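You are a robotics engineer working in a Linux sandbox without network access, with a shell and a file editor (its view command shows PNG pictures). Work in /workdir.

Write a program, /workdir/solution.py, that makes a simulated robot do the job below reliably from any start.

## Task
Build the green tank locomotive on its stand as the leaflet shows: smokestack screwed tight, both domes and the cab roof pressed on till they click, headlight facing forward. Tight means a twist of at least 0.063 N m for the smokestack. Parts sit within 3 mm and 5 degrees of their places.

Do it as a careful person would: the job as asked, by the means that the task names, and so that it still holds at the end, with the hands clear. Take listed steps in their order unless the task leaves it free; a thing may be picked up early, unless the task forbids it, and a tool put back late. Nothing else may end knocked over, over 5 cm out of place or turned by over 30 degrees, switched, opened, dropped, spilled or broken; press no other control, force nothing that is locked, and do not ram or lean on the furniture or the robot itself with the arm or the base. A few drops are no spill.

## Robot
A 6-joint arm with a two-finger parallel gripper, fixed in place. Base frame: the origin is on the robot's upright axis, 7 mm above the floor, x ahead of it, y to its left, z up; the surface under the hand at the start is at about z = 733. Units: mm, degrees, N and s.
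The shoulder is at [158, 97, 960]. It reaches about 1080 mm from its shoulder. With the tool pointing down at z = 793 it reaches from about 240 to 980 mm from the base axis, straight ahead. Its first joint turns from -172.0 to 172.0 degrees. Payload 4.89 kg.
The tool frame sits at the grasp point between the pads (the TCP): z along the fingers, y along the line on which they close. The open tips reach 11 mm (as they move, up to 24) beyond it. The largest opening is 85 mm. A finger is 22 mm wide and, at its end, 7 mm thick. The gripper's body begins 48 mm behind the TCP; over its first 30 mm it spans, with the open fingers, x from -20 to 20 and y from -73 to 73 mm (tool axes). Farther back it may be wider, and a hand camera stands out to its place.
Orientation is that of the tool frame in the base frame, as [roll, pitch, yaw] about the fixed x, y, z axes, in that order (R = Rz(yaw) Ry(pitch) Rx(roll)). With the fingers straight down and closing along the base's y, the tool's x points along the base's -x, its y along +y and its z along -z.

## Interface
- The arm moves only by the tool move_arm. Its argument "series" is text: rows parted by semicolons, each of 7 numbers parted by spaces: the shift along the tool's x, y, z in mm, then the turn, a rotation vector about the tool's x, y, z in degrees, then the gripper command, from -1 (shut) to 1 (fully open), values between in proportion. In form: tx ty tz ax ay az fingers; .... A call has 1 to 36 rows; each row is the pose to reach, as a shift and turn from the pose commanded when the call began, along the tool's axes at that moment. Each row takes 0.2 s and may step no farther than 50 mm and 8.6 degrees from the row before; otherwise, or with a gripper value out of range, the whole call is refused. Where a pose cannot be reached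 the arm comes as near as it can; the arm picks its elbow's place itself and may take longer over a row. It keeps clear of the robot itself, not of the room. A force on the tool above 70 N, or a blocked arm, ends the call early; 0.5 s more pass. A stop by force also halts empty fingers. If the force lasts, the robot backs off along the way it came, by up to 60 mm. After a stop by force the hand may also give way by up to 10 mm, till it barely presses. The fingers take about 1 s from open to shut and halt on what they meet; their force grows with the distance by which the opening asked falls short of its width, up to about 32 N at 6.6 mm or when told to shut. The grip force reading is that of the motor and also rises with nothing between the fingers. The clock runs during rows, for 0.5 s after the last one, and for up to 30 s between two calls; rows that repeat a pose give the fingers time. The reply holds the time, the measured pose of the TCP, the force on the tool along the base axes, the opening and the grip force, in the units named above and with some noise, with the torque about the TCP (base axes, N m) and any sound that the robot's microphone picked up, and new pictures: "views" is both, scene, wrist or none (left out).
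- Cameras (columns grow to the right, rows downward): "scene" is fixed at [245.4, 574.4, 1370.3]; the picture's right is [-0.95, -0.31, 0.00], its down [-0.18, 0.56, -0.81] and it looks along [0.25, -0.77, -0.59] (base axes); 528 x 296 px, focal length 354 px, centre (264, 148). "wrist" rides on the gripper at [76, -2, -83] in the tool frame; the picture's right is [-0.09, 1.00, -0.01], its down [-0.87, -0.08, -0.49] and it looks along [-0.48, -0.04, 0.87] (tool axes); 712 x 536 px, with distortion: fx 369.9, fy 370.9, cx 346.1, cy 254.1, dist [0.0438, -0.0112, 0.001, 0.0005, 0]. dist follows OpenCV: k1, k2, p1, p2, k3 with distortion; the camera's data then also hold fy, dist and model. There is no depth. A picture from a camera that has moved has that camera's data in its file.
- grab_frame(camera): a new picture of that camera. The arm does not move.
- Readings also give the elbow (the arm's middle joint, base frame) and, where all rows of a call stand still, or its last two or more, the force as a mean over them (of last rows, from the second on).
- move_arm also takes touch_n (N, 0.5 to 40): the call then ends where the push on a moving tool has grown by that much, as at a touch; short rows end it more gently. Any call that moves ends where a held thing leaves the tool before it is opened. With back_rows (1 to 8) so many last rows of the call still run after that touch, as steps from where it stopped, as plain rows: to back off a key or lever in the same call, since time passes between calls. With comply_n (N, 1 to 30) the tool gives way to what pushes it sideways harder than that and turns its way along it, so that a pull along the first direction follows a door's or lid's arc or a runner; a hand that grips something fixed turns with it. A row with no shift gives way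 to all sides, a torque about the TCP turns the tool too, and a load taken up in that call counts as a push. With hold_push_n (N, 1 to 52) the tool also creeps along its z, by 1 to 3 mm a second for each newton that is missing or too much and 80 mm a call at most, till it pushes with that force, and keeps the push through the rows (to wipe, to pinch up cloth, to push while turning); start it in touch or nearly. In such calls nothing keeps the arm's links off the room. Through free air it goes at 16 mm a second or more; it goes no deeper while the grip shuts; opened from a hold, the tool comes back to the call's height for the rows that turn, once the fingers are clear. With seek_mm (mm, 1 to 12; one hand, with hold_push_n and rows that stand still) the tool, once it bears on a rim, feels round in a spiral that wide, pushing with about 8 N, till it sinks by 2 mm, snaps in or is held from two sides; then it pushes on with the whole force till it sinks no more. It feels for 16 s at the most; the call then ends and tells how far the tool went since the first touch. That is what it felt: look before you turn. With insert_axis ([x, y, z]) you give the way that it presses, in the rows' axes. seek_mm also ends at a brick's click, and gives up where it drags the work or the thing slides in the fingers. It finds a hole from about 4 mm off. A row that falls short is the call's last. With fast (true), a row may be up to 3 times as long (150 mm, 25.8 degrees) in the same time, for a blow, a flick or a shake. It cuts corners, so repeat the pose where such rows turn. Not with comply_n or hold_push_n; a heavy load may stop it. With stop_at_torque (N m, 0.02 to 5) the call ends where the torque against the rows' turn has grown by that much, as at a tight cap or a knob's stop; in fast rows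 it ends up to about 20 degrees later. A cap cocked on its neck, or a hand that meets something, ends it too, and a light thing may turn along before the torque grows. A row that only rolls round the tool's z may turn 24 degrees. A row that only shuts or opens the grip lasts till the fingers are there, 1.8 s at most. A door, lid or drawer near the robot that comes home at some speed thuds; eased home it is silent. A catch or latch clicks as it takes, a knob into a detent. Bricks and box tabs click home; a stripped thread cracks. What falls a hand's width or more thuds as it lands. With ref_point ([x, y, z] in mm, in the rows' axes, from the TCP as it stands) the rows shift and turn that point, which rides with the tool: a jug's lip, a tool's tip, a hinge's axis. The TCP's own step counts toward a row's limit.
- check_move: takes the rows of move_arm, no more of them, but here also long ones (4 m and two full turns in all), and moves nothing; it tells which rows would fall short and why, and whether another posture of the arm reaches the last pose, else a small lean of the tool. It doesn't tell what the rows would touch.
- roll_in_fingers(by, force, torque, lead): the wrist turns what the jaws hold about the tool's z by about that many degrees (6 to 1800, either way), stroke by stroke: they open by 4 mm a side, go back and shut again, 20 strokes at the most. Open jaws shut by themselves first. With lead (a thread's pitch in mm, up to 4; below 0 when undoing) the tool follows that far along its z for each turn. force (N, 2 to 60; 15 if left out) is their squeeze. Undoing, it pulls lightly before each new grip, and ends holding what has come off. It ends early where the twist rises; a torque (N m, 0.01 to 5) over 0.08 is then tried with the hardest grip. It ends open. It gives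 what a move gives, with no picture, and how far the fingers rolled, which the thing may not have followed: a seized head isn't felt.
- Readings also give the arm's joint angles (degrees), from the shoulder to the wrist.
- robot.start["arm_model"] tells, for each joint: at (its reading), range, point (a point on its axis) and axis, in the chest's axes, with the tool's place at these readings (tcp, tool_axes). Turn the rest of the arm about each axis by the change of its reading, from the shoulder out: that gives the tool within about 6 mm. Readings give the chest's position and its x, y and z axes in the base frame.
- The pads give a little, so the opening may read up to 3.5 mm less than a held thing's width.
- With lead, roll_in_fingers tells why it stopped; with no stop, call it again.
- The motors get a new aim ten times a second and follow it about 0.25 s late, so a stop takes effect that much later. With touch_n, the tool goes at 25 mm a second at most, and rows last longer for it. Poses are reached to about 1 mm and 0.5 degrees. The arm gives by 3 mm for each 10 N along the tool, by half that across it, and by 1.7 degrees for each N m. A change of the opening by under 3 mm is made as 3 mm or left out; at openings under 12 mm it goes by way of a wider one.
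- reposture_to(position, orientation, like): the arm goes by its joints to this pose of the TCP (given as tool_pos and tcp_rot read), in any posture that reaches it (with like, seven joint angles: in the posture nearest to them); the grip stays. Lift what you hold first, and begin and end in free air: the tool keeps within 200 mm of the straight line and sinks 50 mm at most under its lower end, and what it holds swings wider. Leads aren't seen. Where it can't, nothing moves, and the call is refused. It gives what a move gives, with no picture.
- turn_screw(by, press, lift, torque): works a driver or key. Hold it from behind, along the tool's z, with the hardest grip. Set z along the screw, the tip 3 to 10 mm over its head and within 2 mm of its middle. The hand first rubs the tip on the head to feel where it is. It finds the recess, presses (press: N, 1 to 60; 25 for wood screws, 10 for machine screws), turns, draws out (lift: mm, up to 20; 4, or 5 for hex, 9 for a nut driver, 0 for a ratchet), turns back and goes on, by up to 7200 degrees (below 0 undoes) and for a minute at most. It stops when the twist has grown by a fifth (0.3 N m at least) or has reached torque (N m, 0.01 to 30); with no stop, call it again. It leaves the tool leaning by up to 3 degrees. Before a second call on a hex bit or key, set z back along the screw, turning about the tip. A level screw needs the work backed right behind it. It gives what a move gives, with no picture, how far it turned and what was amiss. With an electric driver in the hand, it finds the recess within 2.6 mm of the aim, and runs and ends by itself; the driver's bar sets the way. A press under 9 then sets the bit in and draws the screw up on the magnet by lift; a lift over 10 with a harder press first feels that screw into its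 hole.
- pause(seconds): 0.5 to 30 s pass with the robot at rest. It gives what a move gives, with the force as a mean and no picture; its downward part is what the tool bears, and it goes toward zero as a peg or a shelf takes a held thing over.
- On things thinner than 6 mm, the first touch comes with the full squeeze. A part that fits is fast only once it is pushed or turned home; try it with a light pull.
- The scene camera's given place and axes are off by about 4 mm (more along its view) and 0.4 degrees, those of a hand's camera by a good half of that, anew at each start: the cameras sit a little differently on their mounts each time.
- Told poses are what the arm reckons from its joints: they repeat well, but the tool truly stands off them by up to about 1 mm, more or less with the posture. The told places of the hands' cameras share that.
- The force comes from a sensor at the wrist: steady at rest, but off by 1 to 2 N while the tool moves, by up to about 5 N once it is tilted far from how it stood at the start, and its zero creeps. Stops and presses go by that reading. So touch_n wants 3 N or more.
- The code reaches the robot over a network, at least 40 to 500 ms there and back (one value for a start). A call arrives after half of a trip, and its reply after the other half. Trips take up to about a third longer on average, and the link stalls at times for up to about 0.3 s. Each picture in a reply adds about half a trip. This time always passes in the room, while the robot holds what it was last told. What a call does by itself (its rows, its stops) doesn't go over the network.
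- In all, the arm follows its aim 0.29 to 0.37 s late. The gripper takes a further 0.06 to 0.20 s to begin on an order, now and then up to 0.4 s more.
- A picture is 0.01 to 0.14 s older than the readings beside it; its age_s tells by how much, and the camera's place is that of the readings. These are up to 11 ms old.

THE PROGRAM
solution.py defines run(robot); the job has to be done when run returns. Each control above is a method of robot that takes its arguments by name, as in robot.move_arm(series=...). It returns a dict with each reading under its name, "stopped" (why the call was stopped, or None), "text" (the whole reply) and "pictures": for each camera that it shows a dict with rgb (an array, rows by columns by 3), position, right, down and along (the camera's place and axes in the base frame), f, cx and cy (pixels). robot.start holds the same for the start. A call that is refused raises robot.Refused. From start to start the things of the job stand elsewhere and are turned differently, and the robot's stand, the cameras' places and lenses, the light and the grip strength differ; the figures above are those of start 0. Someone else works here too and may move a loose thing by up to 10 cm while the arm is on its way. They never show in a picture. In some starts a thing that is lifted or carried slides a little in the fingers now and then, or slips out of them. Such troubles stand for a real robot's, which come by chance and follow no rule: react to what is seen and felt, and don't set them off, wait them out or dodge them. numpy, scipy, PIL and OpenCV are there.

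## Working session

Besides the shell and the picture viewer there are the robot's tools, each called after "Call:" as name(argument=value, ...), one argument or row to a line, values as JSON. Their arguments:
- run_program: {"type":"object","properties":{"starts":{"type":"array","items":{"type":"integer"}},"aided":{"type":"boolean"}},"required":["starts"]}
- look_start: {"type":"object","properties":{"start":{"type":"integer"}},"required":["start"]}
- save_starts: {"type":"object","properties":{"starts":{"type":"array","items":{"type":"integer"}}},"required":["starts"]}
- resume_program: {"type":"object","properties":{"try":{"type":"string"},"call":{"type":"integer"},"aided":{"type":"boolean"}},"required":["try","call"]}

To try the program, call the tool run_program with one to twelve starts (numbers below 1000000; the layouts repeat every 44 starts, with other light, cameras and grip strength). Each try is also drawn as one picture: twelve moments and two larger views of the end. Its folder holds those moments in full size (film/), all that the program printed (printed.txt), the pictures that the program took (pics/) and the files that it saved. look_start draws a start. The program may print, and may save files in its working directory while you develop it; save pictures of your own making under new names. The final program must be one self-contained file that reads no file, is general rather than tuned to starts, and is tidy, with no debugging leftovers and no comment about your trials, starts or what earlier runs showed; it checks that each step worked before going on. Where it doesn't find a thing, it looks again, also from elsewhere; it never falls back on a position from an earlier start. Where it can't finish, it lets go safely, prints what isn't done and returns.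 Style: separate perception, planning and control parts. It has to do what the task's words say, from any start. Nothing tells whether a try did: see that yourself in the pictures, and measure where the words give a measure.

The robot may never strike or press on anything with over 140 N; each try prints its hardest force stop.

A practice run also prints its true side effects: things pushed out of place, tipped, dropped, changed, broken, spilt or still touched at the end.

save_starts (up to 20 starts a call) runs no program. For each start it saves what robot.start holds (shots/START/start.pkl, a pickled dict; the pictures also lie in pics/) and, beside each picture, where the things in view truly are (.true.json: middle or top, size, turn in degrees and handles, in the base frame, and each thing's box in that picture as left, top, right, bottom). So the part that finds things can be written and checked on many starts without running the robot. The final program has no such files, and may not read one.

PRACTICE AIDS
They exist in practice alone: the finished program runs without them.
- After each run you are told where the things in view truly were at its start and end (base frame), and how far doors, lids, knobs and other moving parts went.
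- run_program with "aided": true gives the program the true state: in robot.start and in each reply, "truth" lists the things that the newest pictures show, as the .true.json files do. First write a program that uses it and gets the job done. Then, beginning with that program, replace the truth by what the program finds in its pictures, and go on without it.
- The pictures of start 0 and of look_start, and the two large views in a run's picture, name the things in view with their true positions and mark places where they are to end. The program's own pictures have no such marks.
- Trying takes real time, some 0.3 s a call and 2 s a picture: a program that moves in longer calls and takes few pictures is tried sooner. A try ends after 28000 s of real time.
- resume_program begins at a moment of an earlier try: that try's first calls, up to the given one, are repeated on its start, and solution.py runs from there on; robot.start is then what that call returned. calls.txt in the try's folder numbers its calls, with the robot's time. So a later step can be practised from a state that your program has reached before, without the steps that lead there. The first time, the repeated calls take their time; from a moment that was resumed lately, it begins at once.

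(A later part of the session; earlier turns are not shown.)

```bash
cd /workdir && cat src/00_head.py src/10_geometry.py src/30_perception.py
```

```text
"""Build the tank locomotive on its stand, step by step as the leaflet shows."""

import itertools
import math
from dataclasses import dataclass, field
from functools import cached_property

import cv2
import numpy as np
from scipy.spatial import ConvexHull
from scipy.spatial.transform import Rotation
# ======================================================================================
# Geometry: poses and bodies made of convex solids (mm, degrees)
# ======================================================================================

X, Y, Z = np.eye(3)


def unit(v):
    v = np.asarray(v, float)
    return v / np.maximum(np.linalg.norm(v, axis=-1, keepdims=True), 1e-12)


def turn(axis, degrees):
    """Rotation matrix about a unit axis."""
    return cv2.Rodrigues(np.radians(np.asarray(axis, float) * degrees))[0]


def turn_vector(rotation):
    return Rotation.from_matrix(rotation).as_rotvec(degrees=True)


def pose(rotation=None, position=(0, 0, 0)):
    result = np.eye(4)
    if rotation is not None:
        result[:3, :3] = rotation
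    result[:3, 3] = position
    return result


def shift(x=0.0, y=0.0, z=0.0):
    return pose(None, (x, y, z))


def inverse(frame):
    return pose(frame[:3, :3].T, -frame[:3, :3].T @ frame[:3, 3])


def carry(frame, points):
    """Points of a frame, in the coordinates that the frame is given in."""
    return np.asarray(points) @ frame[:3, :3].T + frame[:3, 3]


def angle_between(a, b):
    return float(np.degrees(np.arccos(np.clip(unit(a) @ unit(b), -1, 1))))


def swing(a, b):
    """The least rotation that takes direction a to direction b."""
    axis = np.cross(a, b)
    if np.linalg.norm(axis) < 1e-9:
        axis = np.cross(a, X if abs(unit(a)[0]) < 0.9 else Y)
    return turn(unit(axis), angle_between(a, b))


def gap(a, b):
    """Distance and angle between two poses."""
    cosine = (np.trace(a[:3, :3].T @ b[:3, :3]) - 1) / 2
    return (float(np.linalg.norm(a[:3, 3] - b[:3, 3])),
            float(np.degrees(np.arccos(np.clip(cosine, -1, 1)))))


def wrap(degrees):
    return (degrees + 180.0) % 360.0 - 180.0


def heading(v):
    return math.degrees(math.atan2(v[1], v[0]))


@dataclass
class Solid:
    """A convex piece. A smooth one shows its facets' edges only in its outline."""
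    material: int
    corners: np.ndarray
    smooth: bool = False


def span(middle, half):
    return middle - half, middle + half


def box(material, xs, ys, zs, bevel=None):
    """A box; bevel = (at low x, at high x, at both y, height) draws its top in."""
    xs, ys, zs = (span(0, v) if np.isscalar(v) else v for v in (xs, ys, zs))
    if bevel is None:
        return Solid(material, np.array(list(itertools.product(xs, ys, zs)), float))
    low, high, side, height = bevel
    lower = itertools.product(xs, ys, (zs[0], zs[1] - height))
    top = itertools.product((xs[0] + low, xs[1] - high), (ys[0] + side, ys[1] - side), zs[1:])
    return Solid(material, np.array([*lower, *top], float))


def lathe(material, axis, centre, profile, facets=24):
    """A turned solid along axis 0, 1 or 2; profile lists (place along the axis, radius)."""
    angles = (np.arange(facets) + 0.5) * 2 * np.pi / facets
    circle = np.column_stack([np.cos(angles), np.sin(angles)]) * (1 + (np.pi / facets) ** 2 / 4)
    rings = [np.insert(circle * radius + centre, axis, at, axis=1) for at, radius in profile]
    return Solid(material, np.vstack(rings), smooth=True)


def rod(material, axis, centre, ends, radius, facets=24):
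    return lathe(material, axis, centre, [(at, radius) for at in ends], facets)


def mirrored(axis, *solids):
    """The solids together with their mirror images."""
    flip = 1 - 2 * np.eye(3)[axis]
    return [*solids, *(Solid(s.material, s.corners * flip, s.smooth) for s in solids)]


class Body:
    """A rigid thing: a union of convex solids, with points sampled along their edges."""

    def __init__(self, solids, scale=1.0, spacing=2.0):
        self.solids = [Solid(s.material, s.corners * scale, s.smooth) for s in solids]
        self.corners = np.vstack([s.corners for s in self.solids])
        self.low, self.high = self.corners.min(axis=0), self.corners.max(axis=0)
        self.centre = (self.low + self.high) / 2
        self.radius = float(np.linalg.norm(self.corners - self.centre, axis=1).max())
        self.spacing = spacing
        self.hulls = [ConvexHull(s.corners) for s in self.solids]
        self.planes = [np.unique(h.equations.round(6), axis=0).astype(np.float32) for h in self.hulls]
        self.bounds = np.array([(s.corners.min(axis=0), s.corners.max(axis=0)) for s in self.solids])

    @cached_property
    def edges(self):
        """Edge samples: end corners, share of the way, length, both faces' normals, sharpness."""
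        samples, first = [], 0
        for solid, hull in zip(self.solids, self.hulls):
            normals = hull.equations[:, :3]
            for face, k in np.argwhere(hull.neighbors > np.arange(len(normals))[:, None]):
                a, b = normals[face], normals[hull.neighbors[face, k]]
                i, j = np.delete(hull.simplices[face], k) + first
                length = np.linalg.norm(self.corners[i] - self.corners[j])
                if a @ b > 0.9999 or length < 0.7:
                    continue
                count = math.ceil(length / self.spacing)
                sharp = a @ b < (0.7 if solid.smooth else 0.95)
                samples += [((i, j), (n + 0.5) / count, length / count, (a, b), sharp)
                            for n in range(count)]
            first += len(solid.corners)
        return [np.array(column) for column in zip(*samples)]

    def cast(self, origins, directions):
        """Depth, material (-1 where nothing is hit) and surface normal for each ray."""
        directions = np.asarray(directions, np.float32)
        origins = np.broadcast_to(np.asarray(origins, np.float32), directions.shape)
        depth = np.full(len(directions), np.inf, np.float32)
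        material, normal = np.full(len(directions), -1), np.zeros_like(directions)
        enter, leave = -np.inf, np.inf
        bounds = self.bounds.astype(np.float32)
        for k in range(3):
            rate = 1 / (directions[:, k] + np.float32(1e-12))
            a, b = ((bounds[:, side, k, None] - origins[:, k]) * rate for side in (0, 1))
            enter, leave = np.maximum(enter, np.minimum(a, b)), np.minimum(leave, np.maximum(a, b))
        for solid, planes, near in zip(self.solids, self.planes, enter <= leave):
            rays = np.flatnonzero(near)
            if not len(rays):
                continue
            slope = planes[:, :3] @ directions[rays].T + np.float32(1e-12)
            meet = -(planes[:, :3] @ origins[rays].T + planes[:, 3:]) / slope
            front = np.where(slope < 0, meet, -np.inf)
            hit = front.max(axis=0)
            good = (hit < np.where(slope > 0, meet, np.inf).min(axis=0)) & (hit > 0) & (hit < depth[rays])
            rays = rays[good]
            depth[rays], material[rays] = hit[good], solid.material
            normal[rays] = planes[front[:, good].argmax(axis=0), :3]
        return depth, material, normal

    def distance(self, points):
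        """A lower bound of each point's distance from the body, negative inside."""
        return np.min([(p[:, :3] @ points.T + p[:, 3:]).max(axis=0) for p in self.planes], axis=0)
# ======================================================================================
# Perception: pictures, and matching a body's edges in them
# ======================================================================================

def camera_pose(picture):
    axes = np.array([picture["right"], picture["down"], picture["along"]], float).T
    return pose(Rotation.from_matrix(axes).as_matrix(), picture["position"])


def sample(image, pixels, interpolation=cv2.INTER_LINEAR):
    """An image's values at a grid of (column, row) places."""
    return cv2.remap(image, np.asarray(pixels, np.float32), None, interpolation,
                     borderMode=cv2.BORDER_REPLICATE)


class View:
    """An undistorted picture with the place of its camera."""

    def __init__(self, picture):
        self.lens = np.array([[picture["f"], 0, picture["cx"]],
                              [0, picture.get("fy", picture["f"]), picture["cy"]], [0, 0, 1]], float)
        self.focal = float(picture["f"])
        rgb = np.asarray(picture["rgb"], np.float32)
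        self.size = np.array(rgb.shape[1::-1])
        source = cv2.initUndistortRectifyMap(
            self.lens, np.array(picture.get("dist", np.zeros(5)), float), None, self.lens,
            tuple(self.size), cv2.CV_32FC2)[0]
        self.rgb = np.clip(sample(rgb, source, cv2.INTER_CUBIC), 0, 255)
        self.told = camera_pose(picture)
        self.camera = self.told

    def project(self, points):
        """Pixels of points that are given in the camera's frame."""
        scaled = points[..., :2] / np.maximum(points[..., 2:], 1.0)
        return scaled * self.lens[[0, 1], [0, 1]] + self.lens[:2, 2]

    def pixels(self, points):
        return self.project(carry(inverse(self.camera), points))

    def inside(self, pixels, margin=3):
        return ((pixels > margin) & (pixels < self.size - 1 - margin)).all(axis=-1)


class Outline:
    """The edges that a body shows in a view, each with the picture's edges found across it."""

    STEP, CANDIDATES = 0.5, 4

    def __init__(self, view, body, frame, reach, others=()):
        self.view = view
        self.choose_edges(body, frame, others)
        if len(self.points):
            self.search(reach)

    def choose_edges(self, body, frame, others):
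        view = self.view
        ends, share, length, normals, sharp = body.edges
        to_camera = inverse(view.camera) @ frame
        eye = inverse(to_camera)[:3, 3]
        a, b = body.corners[ends[:, 0]], body.corners[ends[:, 1]]
        points = a + share[:, None] * (b - a)
        facing = (np.einsum("nkj,nj->nk", normals, eye - points) > 0).sum(axis=1)
        pixels = view.project(carry(to_camera, points))
        index = np.flatnonzero(((facing == 1) | sharp & (facing == 2)) & view.inside(pixels))
        rays = points[index] - eye
        distance = np.linalg.norm(rays, axis=1)
        across = np.cross(rays / distance[:, None], unit(b[index] - a[index]))
        seen_length = length[index] * np.linalg.norm(across, axis=1) * view.focal / distance
        across = unit(across) * (0.6 * distance / view.focal)[:, None]
        sides = unit(np.vstack([rays - across, rays + across]))
        depth, material, normal = (v.reshape(2, len(rays), *v.shape[1:]) for v in body.cast(eye, sides))
        depth = np.minimum(depth, 1e4)
        real = (material[0] != material[1]) | ((normal[0] * normal[1]).sum(axis=1) < 0.85)
        beside = sides.reshape(normal.shape) * depth[..., None] - rays
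        adjoins = (abs((beside * normal).sum(axis=2)) < 0.35) & (abs(depth - distance) < 6)
        real &= adjoins.any(axis=0) & (adjoins | (depth > distance - 0.5)).all(axis=0)
        real &= (material != COAL).all(axis=0)
        for other, place in others:
            into = inverse(place) @ frame
            blocked = other.cast(carry(into, eye), sides @ into[:3, :3].T)[0].reshape(2, -1)
            real &= blocked.min(axis=0) > distance - 1.5
        self.index = index[real]
        self.points, self.pixels = points[self.index], pixels[self.index]
        self.materials, self.length = material[:, real], seen_length[real]
        along = unit(view.project(carry(to_camera, self.points + 0.1 * unit(b - a)[self.index])) - self.pixels)
        self.normals = np.column_stack([-along[:, 1], along[:, 0]])

    def search(self, reach):
        """Find the strongest colour steps within reach (pixels) of each edge point."""
        offsets = np.arange(-reach - 1.5, reach + 1.6, self.STEP)
        line = self.pixels[:, None] + offsets[:, None] * self.normals[:, None]
        along = (self.normals[:, ::-1] * (1, -1))[:, None]
        profile = sum(sample(self.view.rgb, line + k * along, cv2.INTER_CUBIC) for k in (-1.2, 0, 1.2)) / 3
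        slope = np.linalg.norm(profile[:, 3:] - profile[:, :-3], axis=2)
        before, peak, after = slope[:, :-2], slope[:, 1:-1], slope[:, 2:]
        exact = offsets[2:-3] + self.STEP * (0.5 + 0.5 * (after - before) / np.maximum(2 * peak - before - after, 1e-3))
        strength = peak ** 2 / (peak ** 2 + 12.0 ** 2) * (peak >= before) * (peak > after)
        strength *= np.sqrt(peak / (cv2.dilate(peak, np.ones((1, 15))) + 1e-3))
        best = np.argsort(-strength, axis=1)[:, :self.CANDIDATES]
        self.offsets = np.clip(np.take_along_axis(exact, best, 1), -50, 50)
        self.strength = np.take_along_axis(strength, best, 1)

    def residuals(self, frame, tolerance):
        """Points in the base frame, pixel errors, their gradients by the points, and support."""
        view = self.view
        points = carry(frame, self.points)
        local = carry(inverse(view.camera), points)
        moved = ((view.project(local) - self.pixels) * self.normals).sum(axis=1)
        errors = moved[:, None] - self.offsets
        support = self.strength * np.exp(-0.5 * (errors / tolerance) ** 2)
        pick = np.arange(len(points)), support.argmax(axis=1)
        sideways = self.normals * view.focal / local[:, 2:]
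        gradient = np.column_stack([sideways, -(sideways * local[:, :2]).sum(axis=1) / local[:, 2]])
        return points, errors[pick], gradient @ view.camera[:3, :3].T, support[pick]
```

```bash
cd /workdir && cat src/50_kinematics.py src/70_control.py dev/collect.py
```

```text
# ======================================================================================
# Planning: the arm's kinematics
# ======================================================================================

class Kinematics:
    """Closed-form inverse kinematics for the elbow-up posture, from the robot's arm model."""

    def __init__(self, start):
        model = start["arm_model"]
        point, axis = np.array(model["point"]), np.array(model["axis"])
        side, tcp = axis[1], np.array(model["tcp"])

        def planar(v):
            return float(np.linalg.norm(v - (v @ side) * side))

        self.origin = point[0] + start["chest position"]
        self.upper, self.fore = planar(point[3] - point[1]), planar(point[4] - point[3])
        self.offset = float((point[5] - point[0]) @ side)
        self.fore_offset = float((point[4] - point[0]) @ side)
        self.link = abs(float((tcp - point[5]) @ axis[5]))
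        self.hand = float((tcp - point[5]) @ axis[6])
        self.low, self.high = np.array(model["range"]).T

    def wrist_axes(self, position, along):
        """Wrist centre, first joint, the arm plane's normal and the last link's direction."""
        centre = position - self.hand * along
        x, y = (centre - self.origin)[:2]
        first = math.atan2(y, x) - math.asin(min(1.0, self.offset / max(math.hypot(x, y), 1.0)))
        side = np.array([-math.sin(first), math.cos(first), 0.0])
        link = np.array([-along[2] * side[1], along[2] * side[0],
                         along[0] * side[1] - along[1] * side[0]])
        return centre, first, side, link / max(math.sqrt(link @ link), 1e-9)

    def solve(self, tool):
        """Joint angles and the centres of the wrist's housings; None if out of reach."""
        along = tool[:3, 2]
        centre, first, side, link = self.wrist_axes(tool[:3, 3], along)
        out = np.array([side[1], -side[0], 0.0])
        knuckle = centre - self.link * link
        u, z = (knuckle - self.origin) @ out, knuckle[2] - self.origin[2]
        cosine = (u * u + z * z - self.upper ** 2 - self.fore ** 2) / (2 * self.upper * self.fore)
        if abs(cosine) >= 1:
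            return None
        elbow = math.acos(cosine)
        shoulder = math.atan2(u, z) - math.atan2(self.fore * math.sin(elbow),
                                                 self.upper + self.fore * cosine)
        pitch = math.atan2(-link[2], link @ out)
        joints = np.degrees([first, shoulder, 0.0, elbow, shoulder + elbow - pitch,
                             math.acos(along @ side),
                             math.atan2(tool[:3, 1] @ link, -tool[:3, 0] @ link)])
        forearm_end = knuckle - (self.offset - self.fore_offset) * side
        return joints, np.array([centre, knuckle, forearm_end])

    def roll(self, tool):
        """The last joint's angle at a pose."""
        link = self.wrist_axes(tool[:3, 3], tool[:3, 2])[3]
        return math.degrees(math.atan2(tool[:3, 1] @ link, -tool[:3, 0] @ link))

    def reaches(self, tool, spare=5.0):
        """Whether a pose lies well within the joints' ranges, away from stretch and fold."""
        solution = self.solve(tool)
        if solution is None:
            return False
        joints = solution[0]
        moving = self.high > self.low
        inside = (joints > self.low + spare) & (joints < self.high - spare)
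        return bool(inside[moving].all() and joints[3] > 12 and 25 < joints[5] < 155)

    def between(self, a, b, share):
        """A pose on the straight way from a to b that keeps the last joint within its range."""
        position = a[:3, 3] + share * (b[:3, 3] - a[:3, 3])
        along = unit(a[:3, 2] + share * (b[:3, 2] - a[:3, 2]))
        roll = self.roll(a) + share * (self.roll(b) - self.roll(a))
        x = turn(along, roll) @ -self.wrist_axes(position, along)[3]
        return pose(np.column_stack([x, np.cross(along, x), along]), position)
# ======================================================================================
# Control: moving the arm and the fingers
# ======================================================================================

class Setback(Exception):
    """A step did not work out; the job takes a new look and tries again."""


def tool_pose(reading):
    rotation = Rotation.from_euler("xyz", reading["tcp_rot"], degrees=True)
    return pose(rotation.as_matrix(), reading["tool_pos"])


class Arm:
    """Turns poses into rows for the robot and keeps its newest readings."""

    ROW_MM, ROW_DEGREES, ROWS = 42.0, 7.6, 36

    def __init__(self, robot):
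        self.robot = robot
        self.kinematics = Kinematics(robot.start)
        self.opening = FULL_OPENING
        self.reading = robot.start

    @property
    def tool(self):
        return tool_pose(self.reading)

    @property
    def width(self):
        return self.reading["width"]

    @property
    def force(self):
        return np.array(self.reading["ft_force"])

    def series(self, poses):
        """Rows from the measured pose, so that each move makes up for the last one's error."""
        back = inverse(self.tool)
        grip = float(np.clip(2 * self.opening / FULL_OPENING - 1, -1, 1))
        steps = [back @ target for target in poses]
        return ";".join(" ".join(f"{v:.3f}" for v in (*s[:3, 3], *turn_vector(s[:3, :3]), grip))
                        for s in steps)

    def send(self, poses, **options):
        self.reading = self.robot.move_arm(series=self.series(poses), **options)
        return self.reading

    def leg(self, a, b, pace=1.0, settle=True):
        """Rows from a to b, slowing down at the end if the tool is to come to rest there."""
        fine = [self.kinematics.between(a, b, share) for share in np.linspace(0, 1, 9)]
        steps = np.array([gap(p, q) for p, q in zip(fine, fine[1:])]).max(axis=0) * 8
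        rows = max(steps[0] / self.ROW_MM, steps[1] / self.ROW_DEGREES) / pace
        weights = np.ones(max(1, math.ceil(rows)))
        if settle and rows * pace > 0.3:
            weights = np.append(np.ones(max(1, math.ceil(rows - 0.5))), [0.4, 0.1])
        return [self.kinematics.between(a, b, s) for s in np.cumsum(weights) / weights.sum()]

    def rows(self, waypoints, pace=1.0):
        stops = [self.tool, *waypoints]
        return [row for a, b in zip(stops, stops[1:]) for row in self.leg(a, b, pace, b is stops[-1])]

    def can_follow(self, waypoints):
        """Ask the robot whether it would reach every pose on the way."""
        rows = self.rows(waypoints)
        rows = rows[::-1][::math.ceil(len(rows) / self.ROWS)][::-1]
        try:
            reply = self.robot.check_move(series=self.series(rows))
        except self.robot.Refused:
            return False
        self.checked = reply
        return "short" not in reply["text"]

    def follow(self, waypoints, pace=1.0, opening=None, look=False, **options):
        """Move through free air; a stop or a pose out of reach is a setback."""
        if opening is not None:
            self.opening = opening
        rows = self.rows(waypoints, pace) + [waypoints[-1]]
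        while rows:
            count = len(rows) if len(rows) <= self.ROWS else min(self.ROWS - 1, len(rows) - 5)
            batch, rows = rows[:count], rows[count:]
            views = "wrist" if look and not rows else "none"
            reply = self.send(batch + batch[-1:] * bool(rows), views=views, **options)
            distance, angle = gap(self.tool, batch[-1])
            if reply["stopped"] or distance > 6 or angle > 2:
                raise Setback(f"the arm fell short of its aim: {reply['stopped']}")
            if rows:
                rows = self.leg(self.tool, rows[0], settle=False) + rows[1:]
        return self.reading
import pickle,time,sys
FULL_OPENING=85.
DOWN=np.diag([-1.,1,-1])
exec(open('/workdir/dev/findboard.py').read().split('\n',2)[2].split("if __name__")[0])
PTS=np.array([(sx*11,sy*50,12) for sx in(-1,1) for sy in (-1,1)]+[(sx*20,sy*75,-35) for sx in(-1,1) for sy in (-1,1)]+[(sx*50,sy*50,-150) for sx in(-1,1) for sy in (-1,1)]+[(sx*70,sy*70,-260) for sx in(-1,1) for sy in (-1,1)]+[(105,sy*30,-70) for sy in (-1,1)],float)
def run(robot):
    log=open('log.txt','w'); t0=time.time()
    a=Arm(robot); TC=inverse(a.tool)@cam_pose(robot.start['pictures']['wrist'])
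    B,_=rough_board(robot.start['pictures'].values())
    z0=np.median([o['foot_top_z'][0] for o in robot.start['truth']]); B[2,3]=z0
    byaw=heading(-B[:3,1]); n=B[:3,:3]@[0,0.89,0.456]; bl=carry(B,[0,-170,-9])
    def view_pose(target,dist,yaw,tilt,px):
        R=turn(Z,yaw)@DOWN@turn(Y,-tilt)
        return pose(R,np.asarray(target)-R@TC[:3,:3]@unit([px[0],px[1],1])*dist-R@TC[:3,3])
    def ok(T,zmin):
        P=carry(T,PTS)
        return a.kinematics.reaches(T) and ((P-bl)@n).min()>5 and P[:,2].min()>zmin and carry(inverse(B),P)[:,0].min()>-520
    data=[]; things={}
    def go(name,T,zmin):
        if all(ok(a.kinematics.between(a.tool,T,s),zmin-3) for s in np.linspace(0.1,0.9,9)): way=[T]
        else: way=[shift(*(n*50+Z*30))@a.tool,shift(*(n*50+Z*30))@T,T]
        t=time.time(); good=a.can_follow(way); print(name,round(time.time()-t,2),a.checked,file=log,flush=True)
        if not good: return False
        try: r=a.follow(way,look=True)
        except Setback as e:
            print(e,a.reading['text'],file=log); return False
        print(gap(a.tool,T),r['joint angles'],file=log,flush=True)
        for o in r['truth']:
            if 'wheel' not in o['name'] and 'side' not in o['name']: things[o['name']]=o
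        data.append(dict(name=name,r=r,cmd=T,target=st.get('o'))); return True
    def shot(name,c,d,yaw,tilt,px=(0,-0.2),zmin=62):
        for dd in range(d,d+71,10):
            T=view_pose(c,dd,yaw,tilt,px)
            if ok(T,z0+zmin): return go(name,T,z0+zmin)
    st={}
    for y,xs in ((80,(330,110,-110,-330)),(-80,(-330,-110,110,330))):
        for x in xs:
            for dy in (0,-40,-80):
                if go('survey',pose(turn(Z,byaw)@DOWN,carry(B,[x,y+dy,220])),z0+100): break
    c=carry(B,[0,-49,30]); ax=B[:3,0]
    full=robot.start['pictures']['wrist']['f']>393 and robot.start['pictures']['wrist']['f']<394 or robot.start['tool_pos'][0]==441.3
    L=[(0,-10,200,0),(0,-10,160,55),(0,-10,160,-55),(0,35,140,-50),(0,35,140,50),(45,20,170,0),(90,30,170,0),(90,-10,190,0),(-45,20,170,0),(-90,30,170,0),(-90,-10,190,0),(-140,0,190,0),(-180,0,190,0)]
    for yaw,tilt,d,off in L if full else [L[i] for i in (0,3,4,6,9,12)]:
        shot('stand',c+ax*off,d,yaw+byaw,tilt,zmin=68)
    todo=[o for o in robot.start['truth'] if 'wheel' in o['name'] or 'side' in o['name']]+[o for k,o in things.items() if 'locomotive' not in k]
    todo.sort(key=lambda o:-(np.array(o['centre'])@ax))
    for o in todo:
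        o=things.get(o['name'],o); st['o']=o; c=np.array(o['centre'])
        base=heading(c-[60,0,0])-15
        if full:
            ys=[y for y in np.arange(-8,8)*90+o['yaw']+15 if abs(y-base)<165]
            d=int(95+max(o['size'])*0.3); far=np.linalg.norm((c-carry(B,[0,-49,30]))[:2])>190
            for y in ys: shot(o['name'],c,d,y,38,zmin=52 if far else 62) or shot(o['name'],c,d,y,15)
            shot(o['name'],c,d+20,byaw,-10,px=(0,-0.35))
        else:
            for y in (-50,40): shot(o['name'],c,int(140+max(o['size'])*0.2),byaw+y,12,px=(0,-0.1)) or shot(o['name'],c,160,byaw+y*2,0,px=(0,-0.1))
    if full:
        cam=robot.start['pictures']['scene']; a.follow([shift(*(n*50+Z*60))@a.tool])
        a.follow([pose(turn(Z,byaw)@DOWN,carry(B,[250,30,150]))])
        for w in (85,70,55,40,25,12,0):
            a.opening=w; r=a.send([a.tool]*2,views='wrist'); data.append(dict(name='hand',r=r,w=w))
    pickle.dump(dict(data=data,B=B,start=robot.start),open('data.pkl','wb'))
    print(len(data),time.time()-t0)
```

```bash
cd /workdir && cat dev/shapes_p.py dev/findboard.py dev/lib0.py dev/view0.py
```

```text
GREEN, BLACK, BRASS, RED, STEEL, GREY, COPPER, BROWN, SPOKES, COAL, MAT, PLY, PAPER = range(13)

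def stand_solids():
    half, floor, top = P(13.85), P(29), 48
    lead, side, drop = P(2), P(2), P(3)
    end, slot, pocket, bed = P(91.6), P(2.85), P(8.4), P(36)
    a1, a2, a3, mx = P(-32), P(4), P(40), P(-14)
    n1, n2 = P(61), P(81)
    pl, pt, pb, ph = P(1.8), P(59), P(1.2), P(2)
    return [
        box(BROWN, P(118), P(38), (P(0.5), P(10))),
        *mirrored(1, box(STEEL, P(116), span(P(17.1), P(0.9)), (P(14), P(16.7)))),
        box(BLACK, end, half, (P(22), floor)),
        box(BLACK, (-end, a1 - slot), half, (floor, top), (0, lead, side, drop)),
        box(BLACK, (a1 + slot, mx - pocket), half, (floor, top), (lead, pl, side, drop)),
        box(BLACK, (mx + pocket, a2 - slot), half, (floor, top), (pl, lead, side, drop)),
        *mirrored(1, box(BLACK, span(mx, pocket + 1), (pocket, half), (floor, top), (0, 0, side, drop))),
        box(BLACK, span(mx, pocket), pocket, (floor, P(36.4))),
        box(BLACK, (a2 + slot, a3 - slot), half, (floor, top), (lead, lead, side, drop)),
        box(BLACK, (a3 + slot, n1), half, (floor, top), (lead, 0, side, drop)),
        box(BLACK, (n1, n2), half, (floor, bed)),
        box(BLACK, (n2, end), half, (floor, top), (P(2), 0, side, drop)),
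        box(BRASS, span(P(-57), P(8)), P(5), (top, pt), (pb, pb, pb, ph)),
        box(BRASS, span(P(52), P(3.5)), P(5), (top, pt), (pb, pb, pb, ph))]

def wheelset_solids():
    inner, outer, f = P(14.5), P(19), P(15.3)
    return [rod(STEEL, 1, (0, 0), (-inner, inner), P(2.4), 16), *mirrored(
        1, rod(STEEL, 1, (0, 0), (inner, f), P(15.2), 32), rod(STEEL, 1, (0, 0), (f, outer), P(13.9), 32),
        rod(BLACK, 1, (0, 0), (inner - 0.1, inner), P(11.7)),
        rod(SPOKES, 1, (0, 0), (outer, outer + 0.1), P(11.7)))]

def motor_solids():
    a, b, h = P(12), P(30), P(8)
    return [box(BLACK, h, h, (P(1.2), a)), rod(STEEL, 2, (0, 0), (a, b), P(7.75)), rod(BRASS, 2, (0, 0), (b, 35), P(6.3))]

def cylinder_solids():
    y, r, l, w = P(22.3), P(6), P(9.6), P(15)
    zc = P(6.2)
    return [box(BLACK, P(9.6), w, (P(10), 20)), *mirrored(
        1, box(BLACK, P(9.1), (w, P(26.2)), (P(9.5), P(18))), rod(GREEN, 0, (y, zc), (-l, l), r),
        rod(BRASS, 0, (y, zc), span(0, P(9.9)), P(4.7), 16))]

def running_board_solids():
    top, under, half, end, rib = P(16), P(12), P(29), P(98), P(22)
    plate = (under, top)
    holes = [(span(P(-57), P(8.3)), P(5.3)), (span(P(-14), P(8.7)), P(8.7)), (span(P(52), P(3.8)), P(5.3))]
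    stops = [-end, *(x for xs, _ in holes for x in xs), end]
    bev = (*[P(0.8)] * 3, P(1.5))
    beam, vy = P(94.2), P(29)
    return [
        *(box(BLACK, stops[k:k + 2], half, plate) for k in range(0, 8, 2)),
        *mirrored(1, *(box(BLACK, xs, (y, half), plate) for xs, y in holes),
                  box(RED, beam, (vy - 1.5, vy), (P(8.5), under)),
                  box(BRASS, span(P(-2), P(12)), span(P(23.5), P(2.2)), (top, rib), bev)),
        *mirrored(0, box(RED, (beam, P(98)), P(29), (0, under)),
                  box(BLACK, (end, P(105.7)), P(2.8), (P(4), P(8.4)))),
        box(BRASS, span(P(-87), P(2.8)), P(10), (top, rib), bev)]

def tank_solids():
    top = P(26.8)
    return [box(GREEN, P(28), P(5.5), (0, top)), rod(BRASS, 2, (0, 0), (top, P(29.3)), P(3.4), 16)]

def boiler_solids():
    z, r, back, fire, smoke = P(20), P(16.6), P(-63), P(-29), P(32)
    seat, high = P(37.7), P(37.7)
    steam, sand, stack, lamp = -34.0, P(2), P(38), P(56)
    pr, pt = P(3), P(44.5)
    br, bw, sr, front = P(16.8), P(0.5), P(17), P(57.4)
    peg = [(seat, pr), (pt - 1.2, pr), (pt, pr - 1)]
    st, stt = P(2), P(46)
    return [
        rod(GREEN, 0, (0, z), (back, smoke), r, 32), box(GREEN, (back, fire), r, (0, z)),
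        rod(BLACK, 0, (0, z), (smoke, front), sr, 32),
        lathe(BLACK, 0, (0, z), [(front, P(14)), (P(60), 5)]),
        *(rod(BRASS, 0, (0, z), span(x, bw), br, 32) for x in (P(-29), P(-12.6), P(16), P(31.2))),
        box(BLACK, (P(19), P(33)), P(10.2), (0, 8)), box(BLACK, (P(36), P(54)), P(11), (0, 8)),
        rod(BRASS, 2, (steam, 0), (31, seat), P(10)), lathe(BRASS, 2, (steam, 0), peg, 16),
        rod(GREEN, 2, (sand, 0), (32, seat), P(8.5)), lathe(BRASS, 2, (sand, 0), peg, 16),
        rod(BLACK, 2, (stack, 0), (33, high), P(8)),
        lathe(STEEL, 2, (stack, 0), [(high, st), (stt - 1.2, st), (stt, st - 1)], 12),
        box(BLACK, (P(50), P(62)), P(6), (34, high)),
        box(BRASS, span(lamp, P(2.4)), P(2.4), (high, P(43.8)), (0.7, 0.7, 0.7, 1.2))]

def cab_solids():
    x, y, top, wall, sill = P(19), P(28), P(46), P(2.5), P(4)
    wx, w0, w1, f = P(12), P(27), P(42), P(1.2)
    port = (P(19), P(38))
    return [
        box(BLACK, x, y, (0, sill)),
        *mirrored(0, box(GREEN, (x - wall, x), y, (sill, top)), *mirrored(
            1, rod(BRASS, 0, port, (x, x + 0.1), P(4.8), 16), rod(BLACK, 0, port, (x, x + 0.2), P(3.8), 16))),
        *mirrored(1, box(GREEN, x - wall, (y - wall, y), (sill, top)),
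                  box(BRASS, wx, (y, y + 0.1), (w0, w1)), box(BLACK, wx - f, (y, y + 0.2), (w0 + f, w1 - f)))]

def bunker_solids():
    top = P(23.8)
    return [box(GREEN, P(9.5), P(26), (0, top)), box(COAL, 6, 23, (top, top + 0.6))]

def stack_solids():
    neck, top, r = P(20.3), P(23.3), P(7)
    return [lathe(BLACK, 2, (0, 0), [(0, P(7.6)), (2.5, r)]), rod(BLACK, 2, (0, 0), (2.5, neck), r),
            rod(COPPER, 2, (0, 0), (neck, top), P(8.3)), rod(BLACK, 2, (0, 0), (top, top + 0.1), P(5.3))]

def dome_solids(material, radius, height, foot, shoulder):
    cap = [(shoulder + (height - shoulder) * math.sin(a), radius * math.cos(a)) for a in np.radians([0, 18, 36, 54, 70, 84])]
    return [lathe(material, 2, (0, 0), [(0, foot), *cap])]

def sand_dome_solids():
    return dome_solids(GREEN, P(7.8), P(15.2), P(8.3), P(9))

def steam_dome_solids():
    return dome_solids(BRASS, P(9.4), P(19.3), P(9.9), P(12.4))

def headlight_solids():
    h, top, z, front = P(6), P(13.8), P(7.8), P(7.8)
    return [box(RED, h, h, (0, top)), rod(BRASS, 2, (0, 0), (top, P(16)), P(2.2), 12),
            rod(BRASS, 0, (0, z), (h, front), P(4.8)), rod(STEEL, 0, (0, z), (front, front + 0.3), P(4.0), 16)]

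def roof_solids():
    x, y, under, eave, crown = P(21), P(29.5), P(5), P(10), 15
    arch = [(v * y, eave + (crown - eave) * (1 - v * v)) for v in np.linspace(-1, 1, 13)]
    section = [(-y, under), (y, under), *arch]
    v = P(5.8)
    return [Solid(GREY, np.array([(s, *yz) for s in (-x, x) for yz in section]), smooth=True),
            box(GREY, 16.4, 25.4, (0, under)), box(GREY, v, v, (crown - 0.2, crown + 0.9))]

def pad_solids():
    return [box(BLACK, P(11.0), (P(0.0), P(7.5)), (-37.5, 0))]
import pickle,json
exec(open('/workdir/src/00_head.py').read()+open('/workdir/src/10_geometry.py').read()+open('/workdir/src/50_kinematics.py').read())
def cam_pose(p): return pose(np.array([p['right'],p['down'],p['along']]).T,p['position'])
def tool_pose(r): return pose(Rotation.from_euler('xyz',r['tcp_rot'],degrees=True).as_matrix(),r['tool_pos'])
def rough_board(pics,z=748):
    cell=6.
    xs,ys=np.arange(-350,1300,cell),np.arange(-1200,900,cell)
    G=np.stack([*np.meshgrid(xs,ys),np.full((len(ys),len(xs)),z)],-1)
    wood=np.zeros(G.shape[:2],np.float32); mat=wood.copy()
    for p in pics:
        K=np.array([[p['f'],0,p['cx']],[0,p.get('fy',p['f']),p['cy']],[0,0,1]])
        im=cv2.undistort(p['rgb'],K,np.array(p.get('dist',np.zeros(5))))
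        Q=carry(inverse(cam_pose(p)),G); Q[...,2]=np.maximum(Q[...,2],1); uv=(Q@K.T); uv=(uv[...,:2]/uv[...,2:]).astype(np.float32)
        o=cv2.remap(cv2.GaussianBlur(im,(0,0),1),uv[...,0],uv[...,1],cv2.INTER_LINEAR).astype(np.float32)
        warm=np.log((o[...,0]+o[...,1])/2+5)-np.log(o[...,2]+5); lum=o.mean(-1)
        w=np.clip((warm-0.25)/0.15,0,1)*(lum>40)
        ref=np.median(lum[w>0.5]) if (w>0.5).any() else 100
        wood=np.maximum(wood,w); mat=np.maximum(mat,np.clip((0.25-warm)/0.15,0,1)*np.clip((lum/ref-0.6)/0.3,0,1))
    best=(-9,)
    g=np.arange(-80,81)*cell; gx,gy=np.meshgrid(g,g)
    for a in np.arange(0,180,3.):
        c,s=np.cos(np.radians(a)),np.sin(np.radians(a))
        d=np.maximum(abs(gx*c+gy*s)-385,abs(-gx*s+gy*c)-149)
        ins=(d<0).astype(np.float32); ring=((d>0)&(d<45)).astype(np.float32)
        sc=cv2.filter2D(mat-wood,-1,ins/ins.sum()-ring/ring.sum(),borderType=cv2.BORDER_CONSTANT)
        i,j=np.unravel_index(sc.argmax(),sc.shape)
        if sc[i,j]>best[0]: best=(sc[i,j],a,G[i,j])
    sc,a,c=best
    T=pose(turn(Z,a),c)
    if T[:2,1]@c[:2]>0: T=T@pose(turn(Z,180))
    return T,sc
if __name__=='__main__':
  for s in range(32):
    d=pickle.load(open(f'/workdir/shots/{s}/start.pkl','rb'))
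    T,sc=rough_board(d['pictures'].values())
    t=json.load(open(f'/workdir/shots/{s}/pics/000_scene.true.json'))['things']
    P=carry(inverse(T),np.array([o['centre'] for o in t]))
    k=Kinematics(d); e=np.abs(k.solve(tool_pose(d))[0]-d['joint angles']).max()
    rr=np.linalg.norm(np.array([o['centre'] for o in t])[:,:2]-[60,0],axis=1)
    print(s,round(float(sc),2),T[:2,3],round(heading(T[:3,0])),'ext',P.min(0)[:2].round(),P.max(0)[:2].round(),'r',rr.min().round(),rr.max().round(),'ik',e.round(1),[(o['centre'],o['yaw']+180) for o in t if 'kit' in o['name']])
import numpy as np, cv2, pickle, time
from scipy.spatial.transform import Rotation as Rot

def unit(v):
    v=np.asarray(v,float); return v/np.linalg.norm(v)
def pose(R,p):
    T=np.eye(4); T[:3,:3]=R; T[:3,3]=p; return T
def rz(a): return Rot.from_euler('z',a,degrees=True).as_matrix()
def rx(a): return Rot.from_euler('x',a,degrees=True).as_matrix()
def ry(a): return Rot.from_euler('y',a,degrees=True).as_matrix()
DOWN=np.diag([-1.,1,-1])
def tool_pose(r): return pose(Rot.from_euler('xyz',r['tcp_rot'],degrees=True).as_matrix(),r['tool_pos'])
def cam_pose(p): return pose(np.array([p['right'],p['down'],p['along']]).T,p['position'])
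class Arm:
    def __init__(s,robot):
        s.robot=robot; s.last=robot.start; s.cmd=tool_pose(robot.start); s.g=1.0
        if 'wrist' not in robot.start.get('pictures',{}):
            s.last=robot.move_arm(series='0 0 0 0 0 0 1',views='wrist')
        s.TC=np.linalg.inv(tool_pose(s.last))@cam_pose(s.last['pictures']['wrist'])
    def rows(s,poses,g=None,**kw):
        if g is not None: s.g=g
        inv=np.linalg.inv(s.cmd); out=[]
        for T in poses:
            D=inv@T; rv=Rot.from_matrix(D[:3,:3]).as_rotvec(degrees=True)
            out.append(' '.join('%.3f'%v for v in [*D[:3,3],*rv,s.g]))
        r=s.robot.move_arm(series=';'.join(out),**kw); s.last=r
        s.cmd=poses[-1].copy() if not r['stopped'] else tool_pose(r)
        return r
    def go(s,T,step=40,ang=8,g=None,views='none',**kw):
        A=s.cmd.copy(); rv=Rot.from_matrix(A[:3,:3].T@T[:3,:3]).as_rotvec()
        n=max(1,int(np.ceil(max(np.linalg.norm(T[:3,3]-A[:3,3])/step,np.degrees(np.linalg.norm(rv))/ang))))
        P=[pose(A[:3,:3]@Rot.from_rotvec(rv*i/n).as_matrix(),A[:3,3]+(T[:3,3]-A[:3,3])*i/n) for i in range(1,n+1)]
        if views!='none': P+= [T]
        for i in range(0,len(P),20):
            r=s.rows(P[i:i+20],g,views=views if i+20>=len(P) else 'none',**kw)
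            if r['stopped']: print('STOP',r['stopped']); break
        return r
    def view_pose(s,target,dist,yaw,tilt,px=(0,-0.3)):
        # tool: DOWN turned by yaw; tilt about tool y (positive: camera looks more level)
        R=rz(yaw)@DOWN@ry(-tilt)
        ray=R@s.TC[:3,:3]@unit([px[0],px[1],1])
        return pose(R,np.asarray(target)-ray*dist-R@s.TC[:3,3])
import sys; sys.path.insert(0,'/workdir/dev')
from lib0 import *
def proj(p,P):
    T=np.linalg.inv(cam_pose(p)); Q=np.atleast_2d(P)@T[:3,:3].T+T[:3,3]
    K=np.array([[p['f'],0,p['cx']],[0,p['fy'],p['cy']],[0,0,1]])
    return cv2.projectPoints(Q,np.zeros(3),np.zeros(3),K,p['dist'])[0][:,0]
def crop(p,c,half,n):
    C=cam_pose(p); z=unit(c-C[:3,3]); d=np.linalg.norm(c-C[:3,3])
    x=unit(np.cross(z,[0,0,1])) if abs(z[2])<0.97 else unit(np.cross(-C[:3,1],z)); y=np.cross(z,x)
    g=np.linspace(-half,half,n); P=c+g[None,:,None]*x+g[:,None,None]*y
    uv=proj(p,P.reshape(-1,3)).reshape(n,n,2).astype(np.float32)
    im=cv2.remap(p['rgb'][:,:,::-1].copy(),uv[...,0],uv[...,1],cv2.INTER_CUBIC)
    return (255*np.clip(im/215,0,1)**0.75).astype(np.uint8)
if __name__=='__main__':
    data=pickle.load(open('/workdir/runs/007_start7/data.pkl','rb'))['data']+pickle.load(open('/workdir/runs/007_start3/data.pkl','rb'))['data']
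    import collections
    print(collections.Counter(d['name'] for d in data))
    def pick(nm,angles):
        L=[]
        for a,el in angles:
            def cost(d):
                o=d['target']; v=rz(-o['yaw'])@(d['r']['pictures']['wrist']['position']-o['centre'])
                w=rz(a)@ry(-el)@[1,0,0]
                return -unit(v)@w+np.linalg.norm(v)/600+(o['tilt']>10)*0.3
            d=min([d for d in data if d['name']==nm],key=cost); o=d['target']
            v=rz(-o['yaw'])@(d['r']['pictures']['wrist']['position']-o['centre'])
            n=SZ; im=crop(d['r']['pictures']['wrist'],np.array(o['centre']),np.linalg.norm(o['size'])*0.52,n)
            cv2.putText(im,'az%d el%d'%(np.degrees(np.arctan2(v[1],v[0])),np.degrees(np.arcsin(unit(v)[2]))),(3,15),0,0.5,(255,0,0),1); L.append(im)
        return L
    SZ=300
    rows=[np.hstack(pick(nm,[(0,20),(90,20),(180,20),(270,20),(0,90)])) for nm in ('green cab','coal bunker','red headlight','cab roof')]
    rows.append(np.hstack(pick('smokestack',[(0,20),(180,20),(0,90)])+pick('green sand dome',[(0,10)])+pick('brass steam dome',[(0,10)])))
    cv2.imwrite('/workdir/tmp/p0.jpg',np.vstack(rows))
    SZ=520
    cv2.imwrite('/workdir/tmp/p1.jpg',np.vstack([np.hstack(pick(nm,[(0,20),(90,20),(0,90)])) for nm in ('green boiler','running board')]))
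    print([(d['w'],d['r']['width'],d['r']['finger_force']) for d in data if d['name']=='hand'])
    print([o for o in data[-1]['r']['truth']+data[-9]['r']['truth'] if 'locom' in o['name']], {str(o) for d in data for o in d['r']['truth'] if 'leaflet' in o['name']})
```

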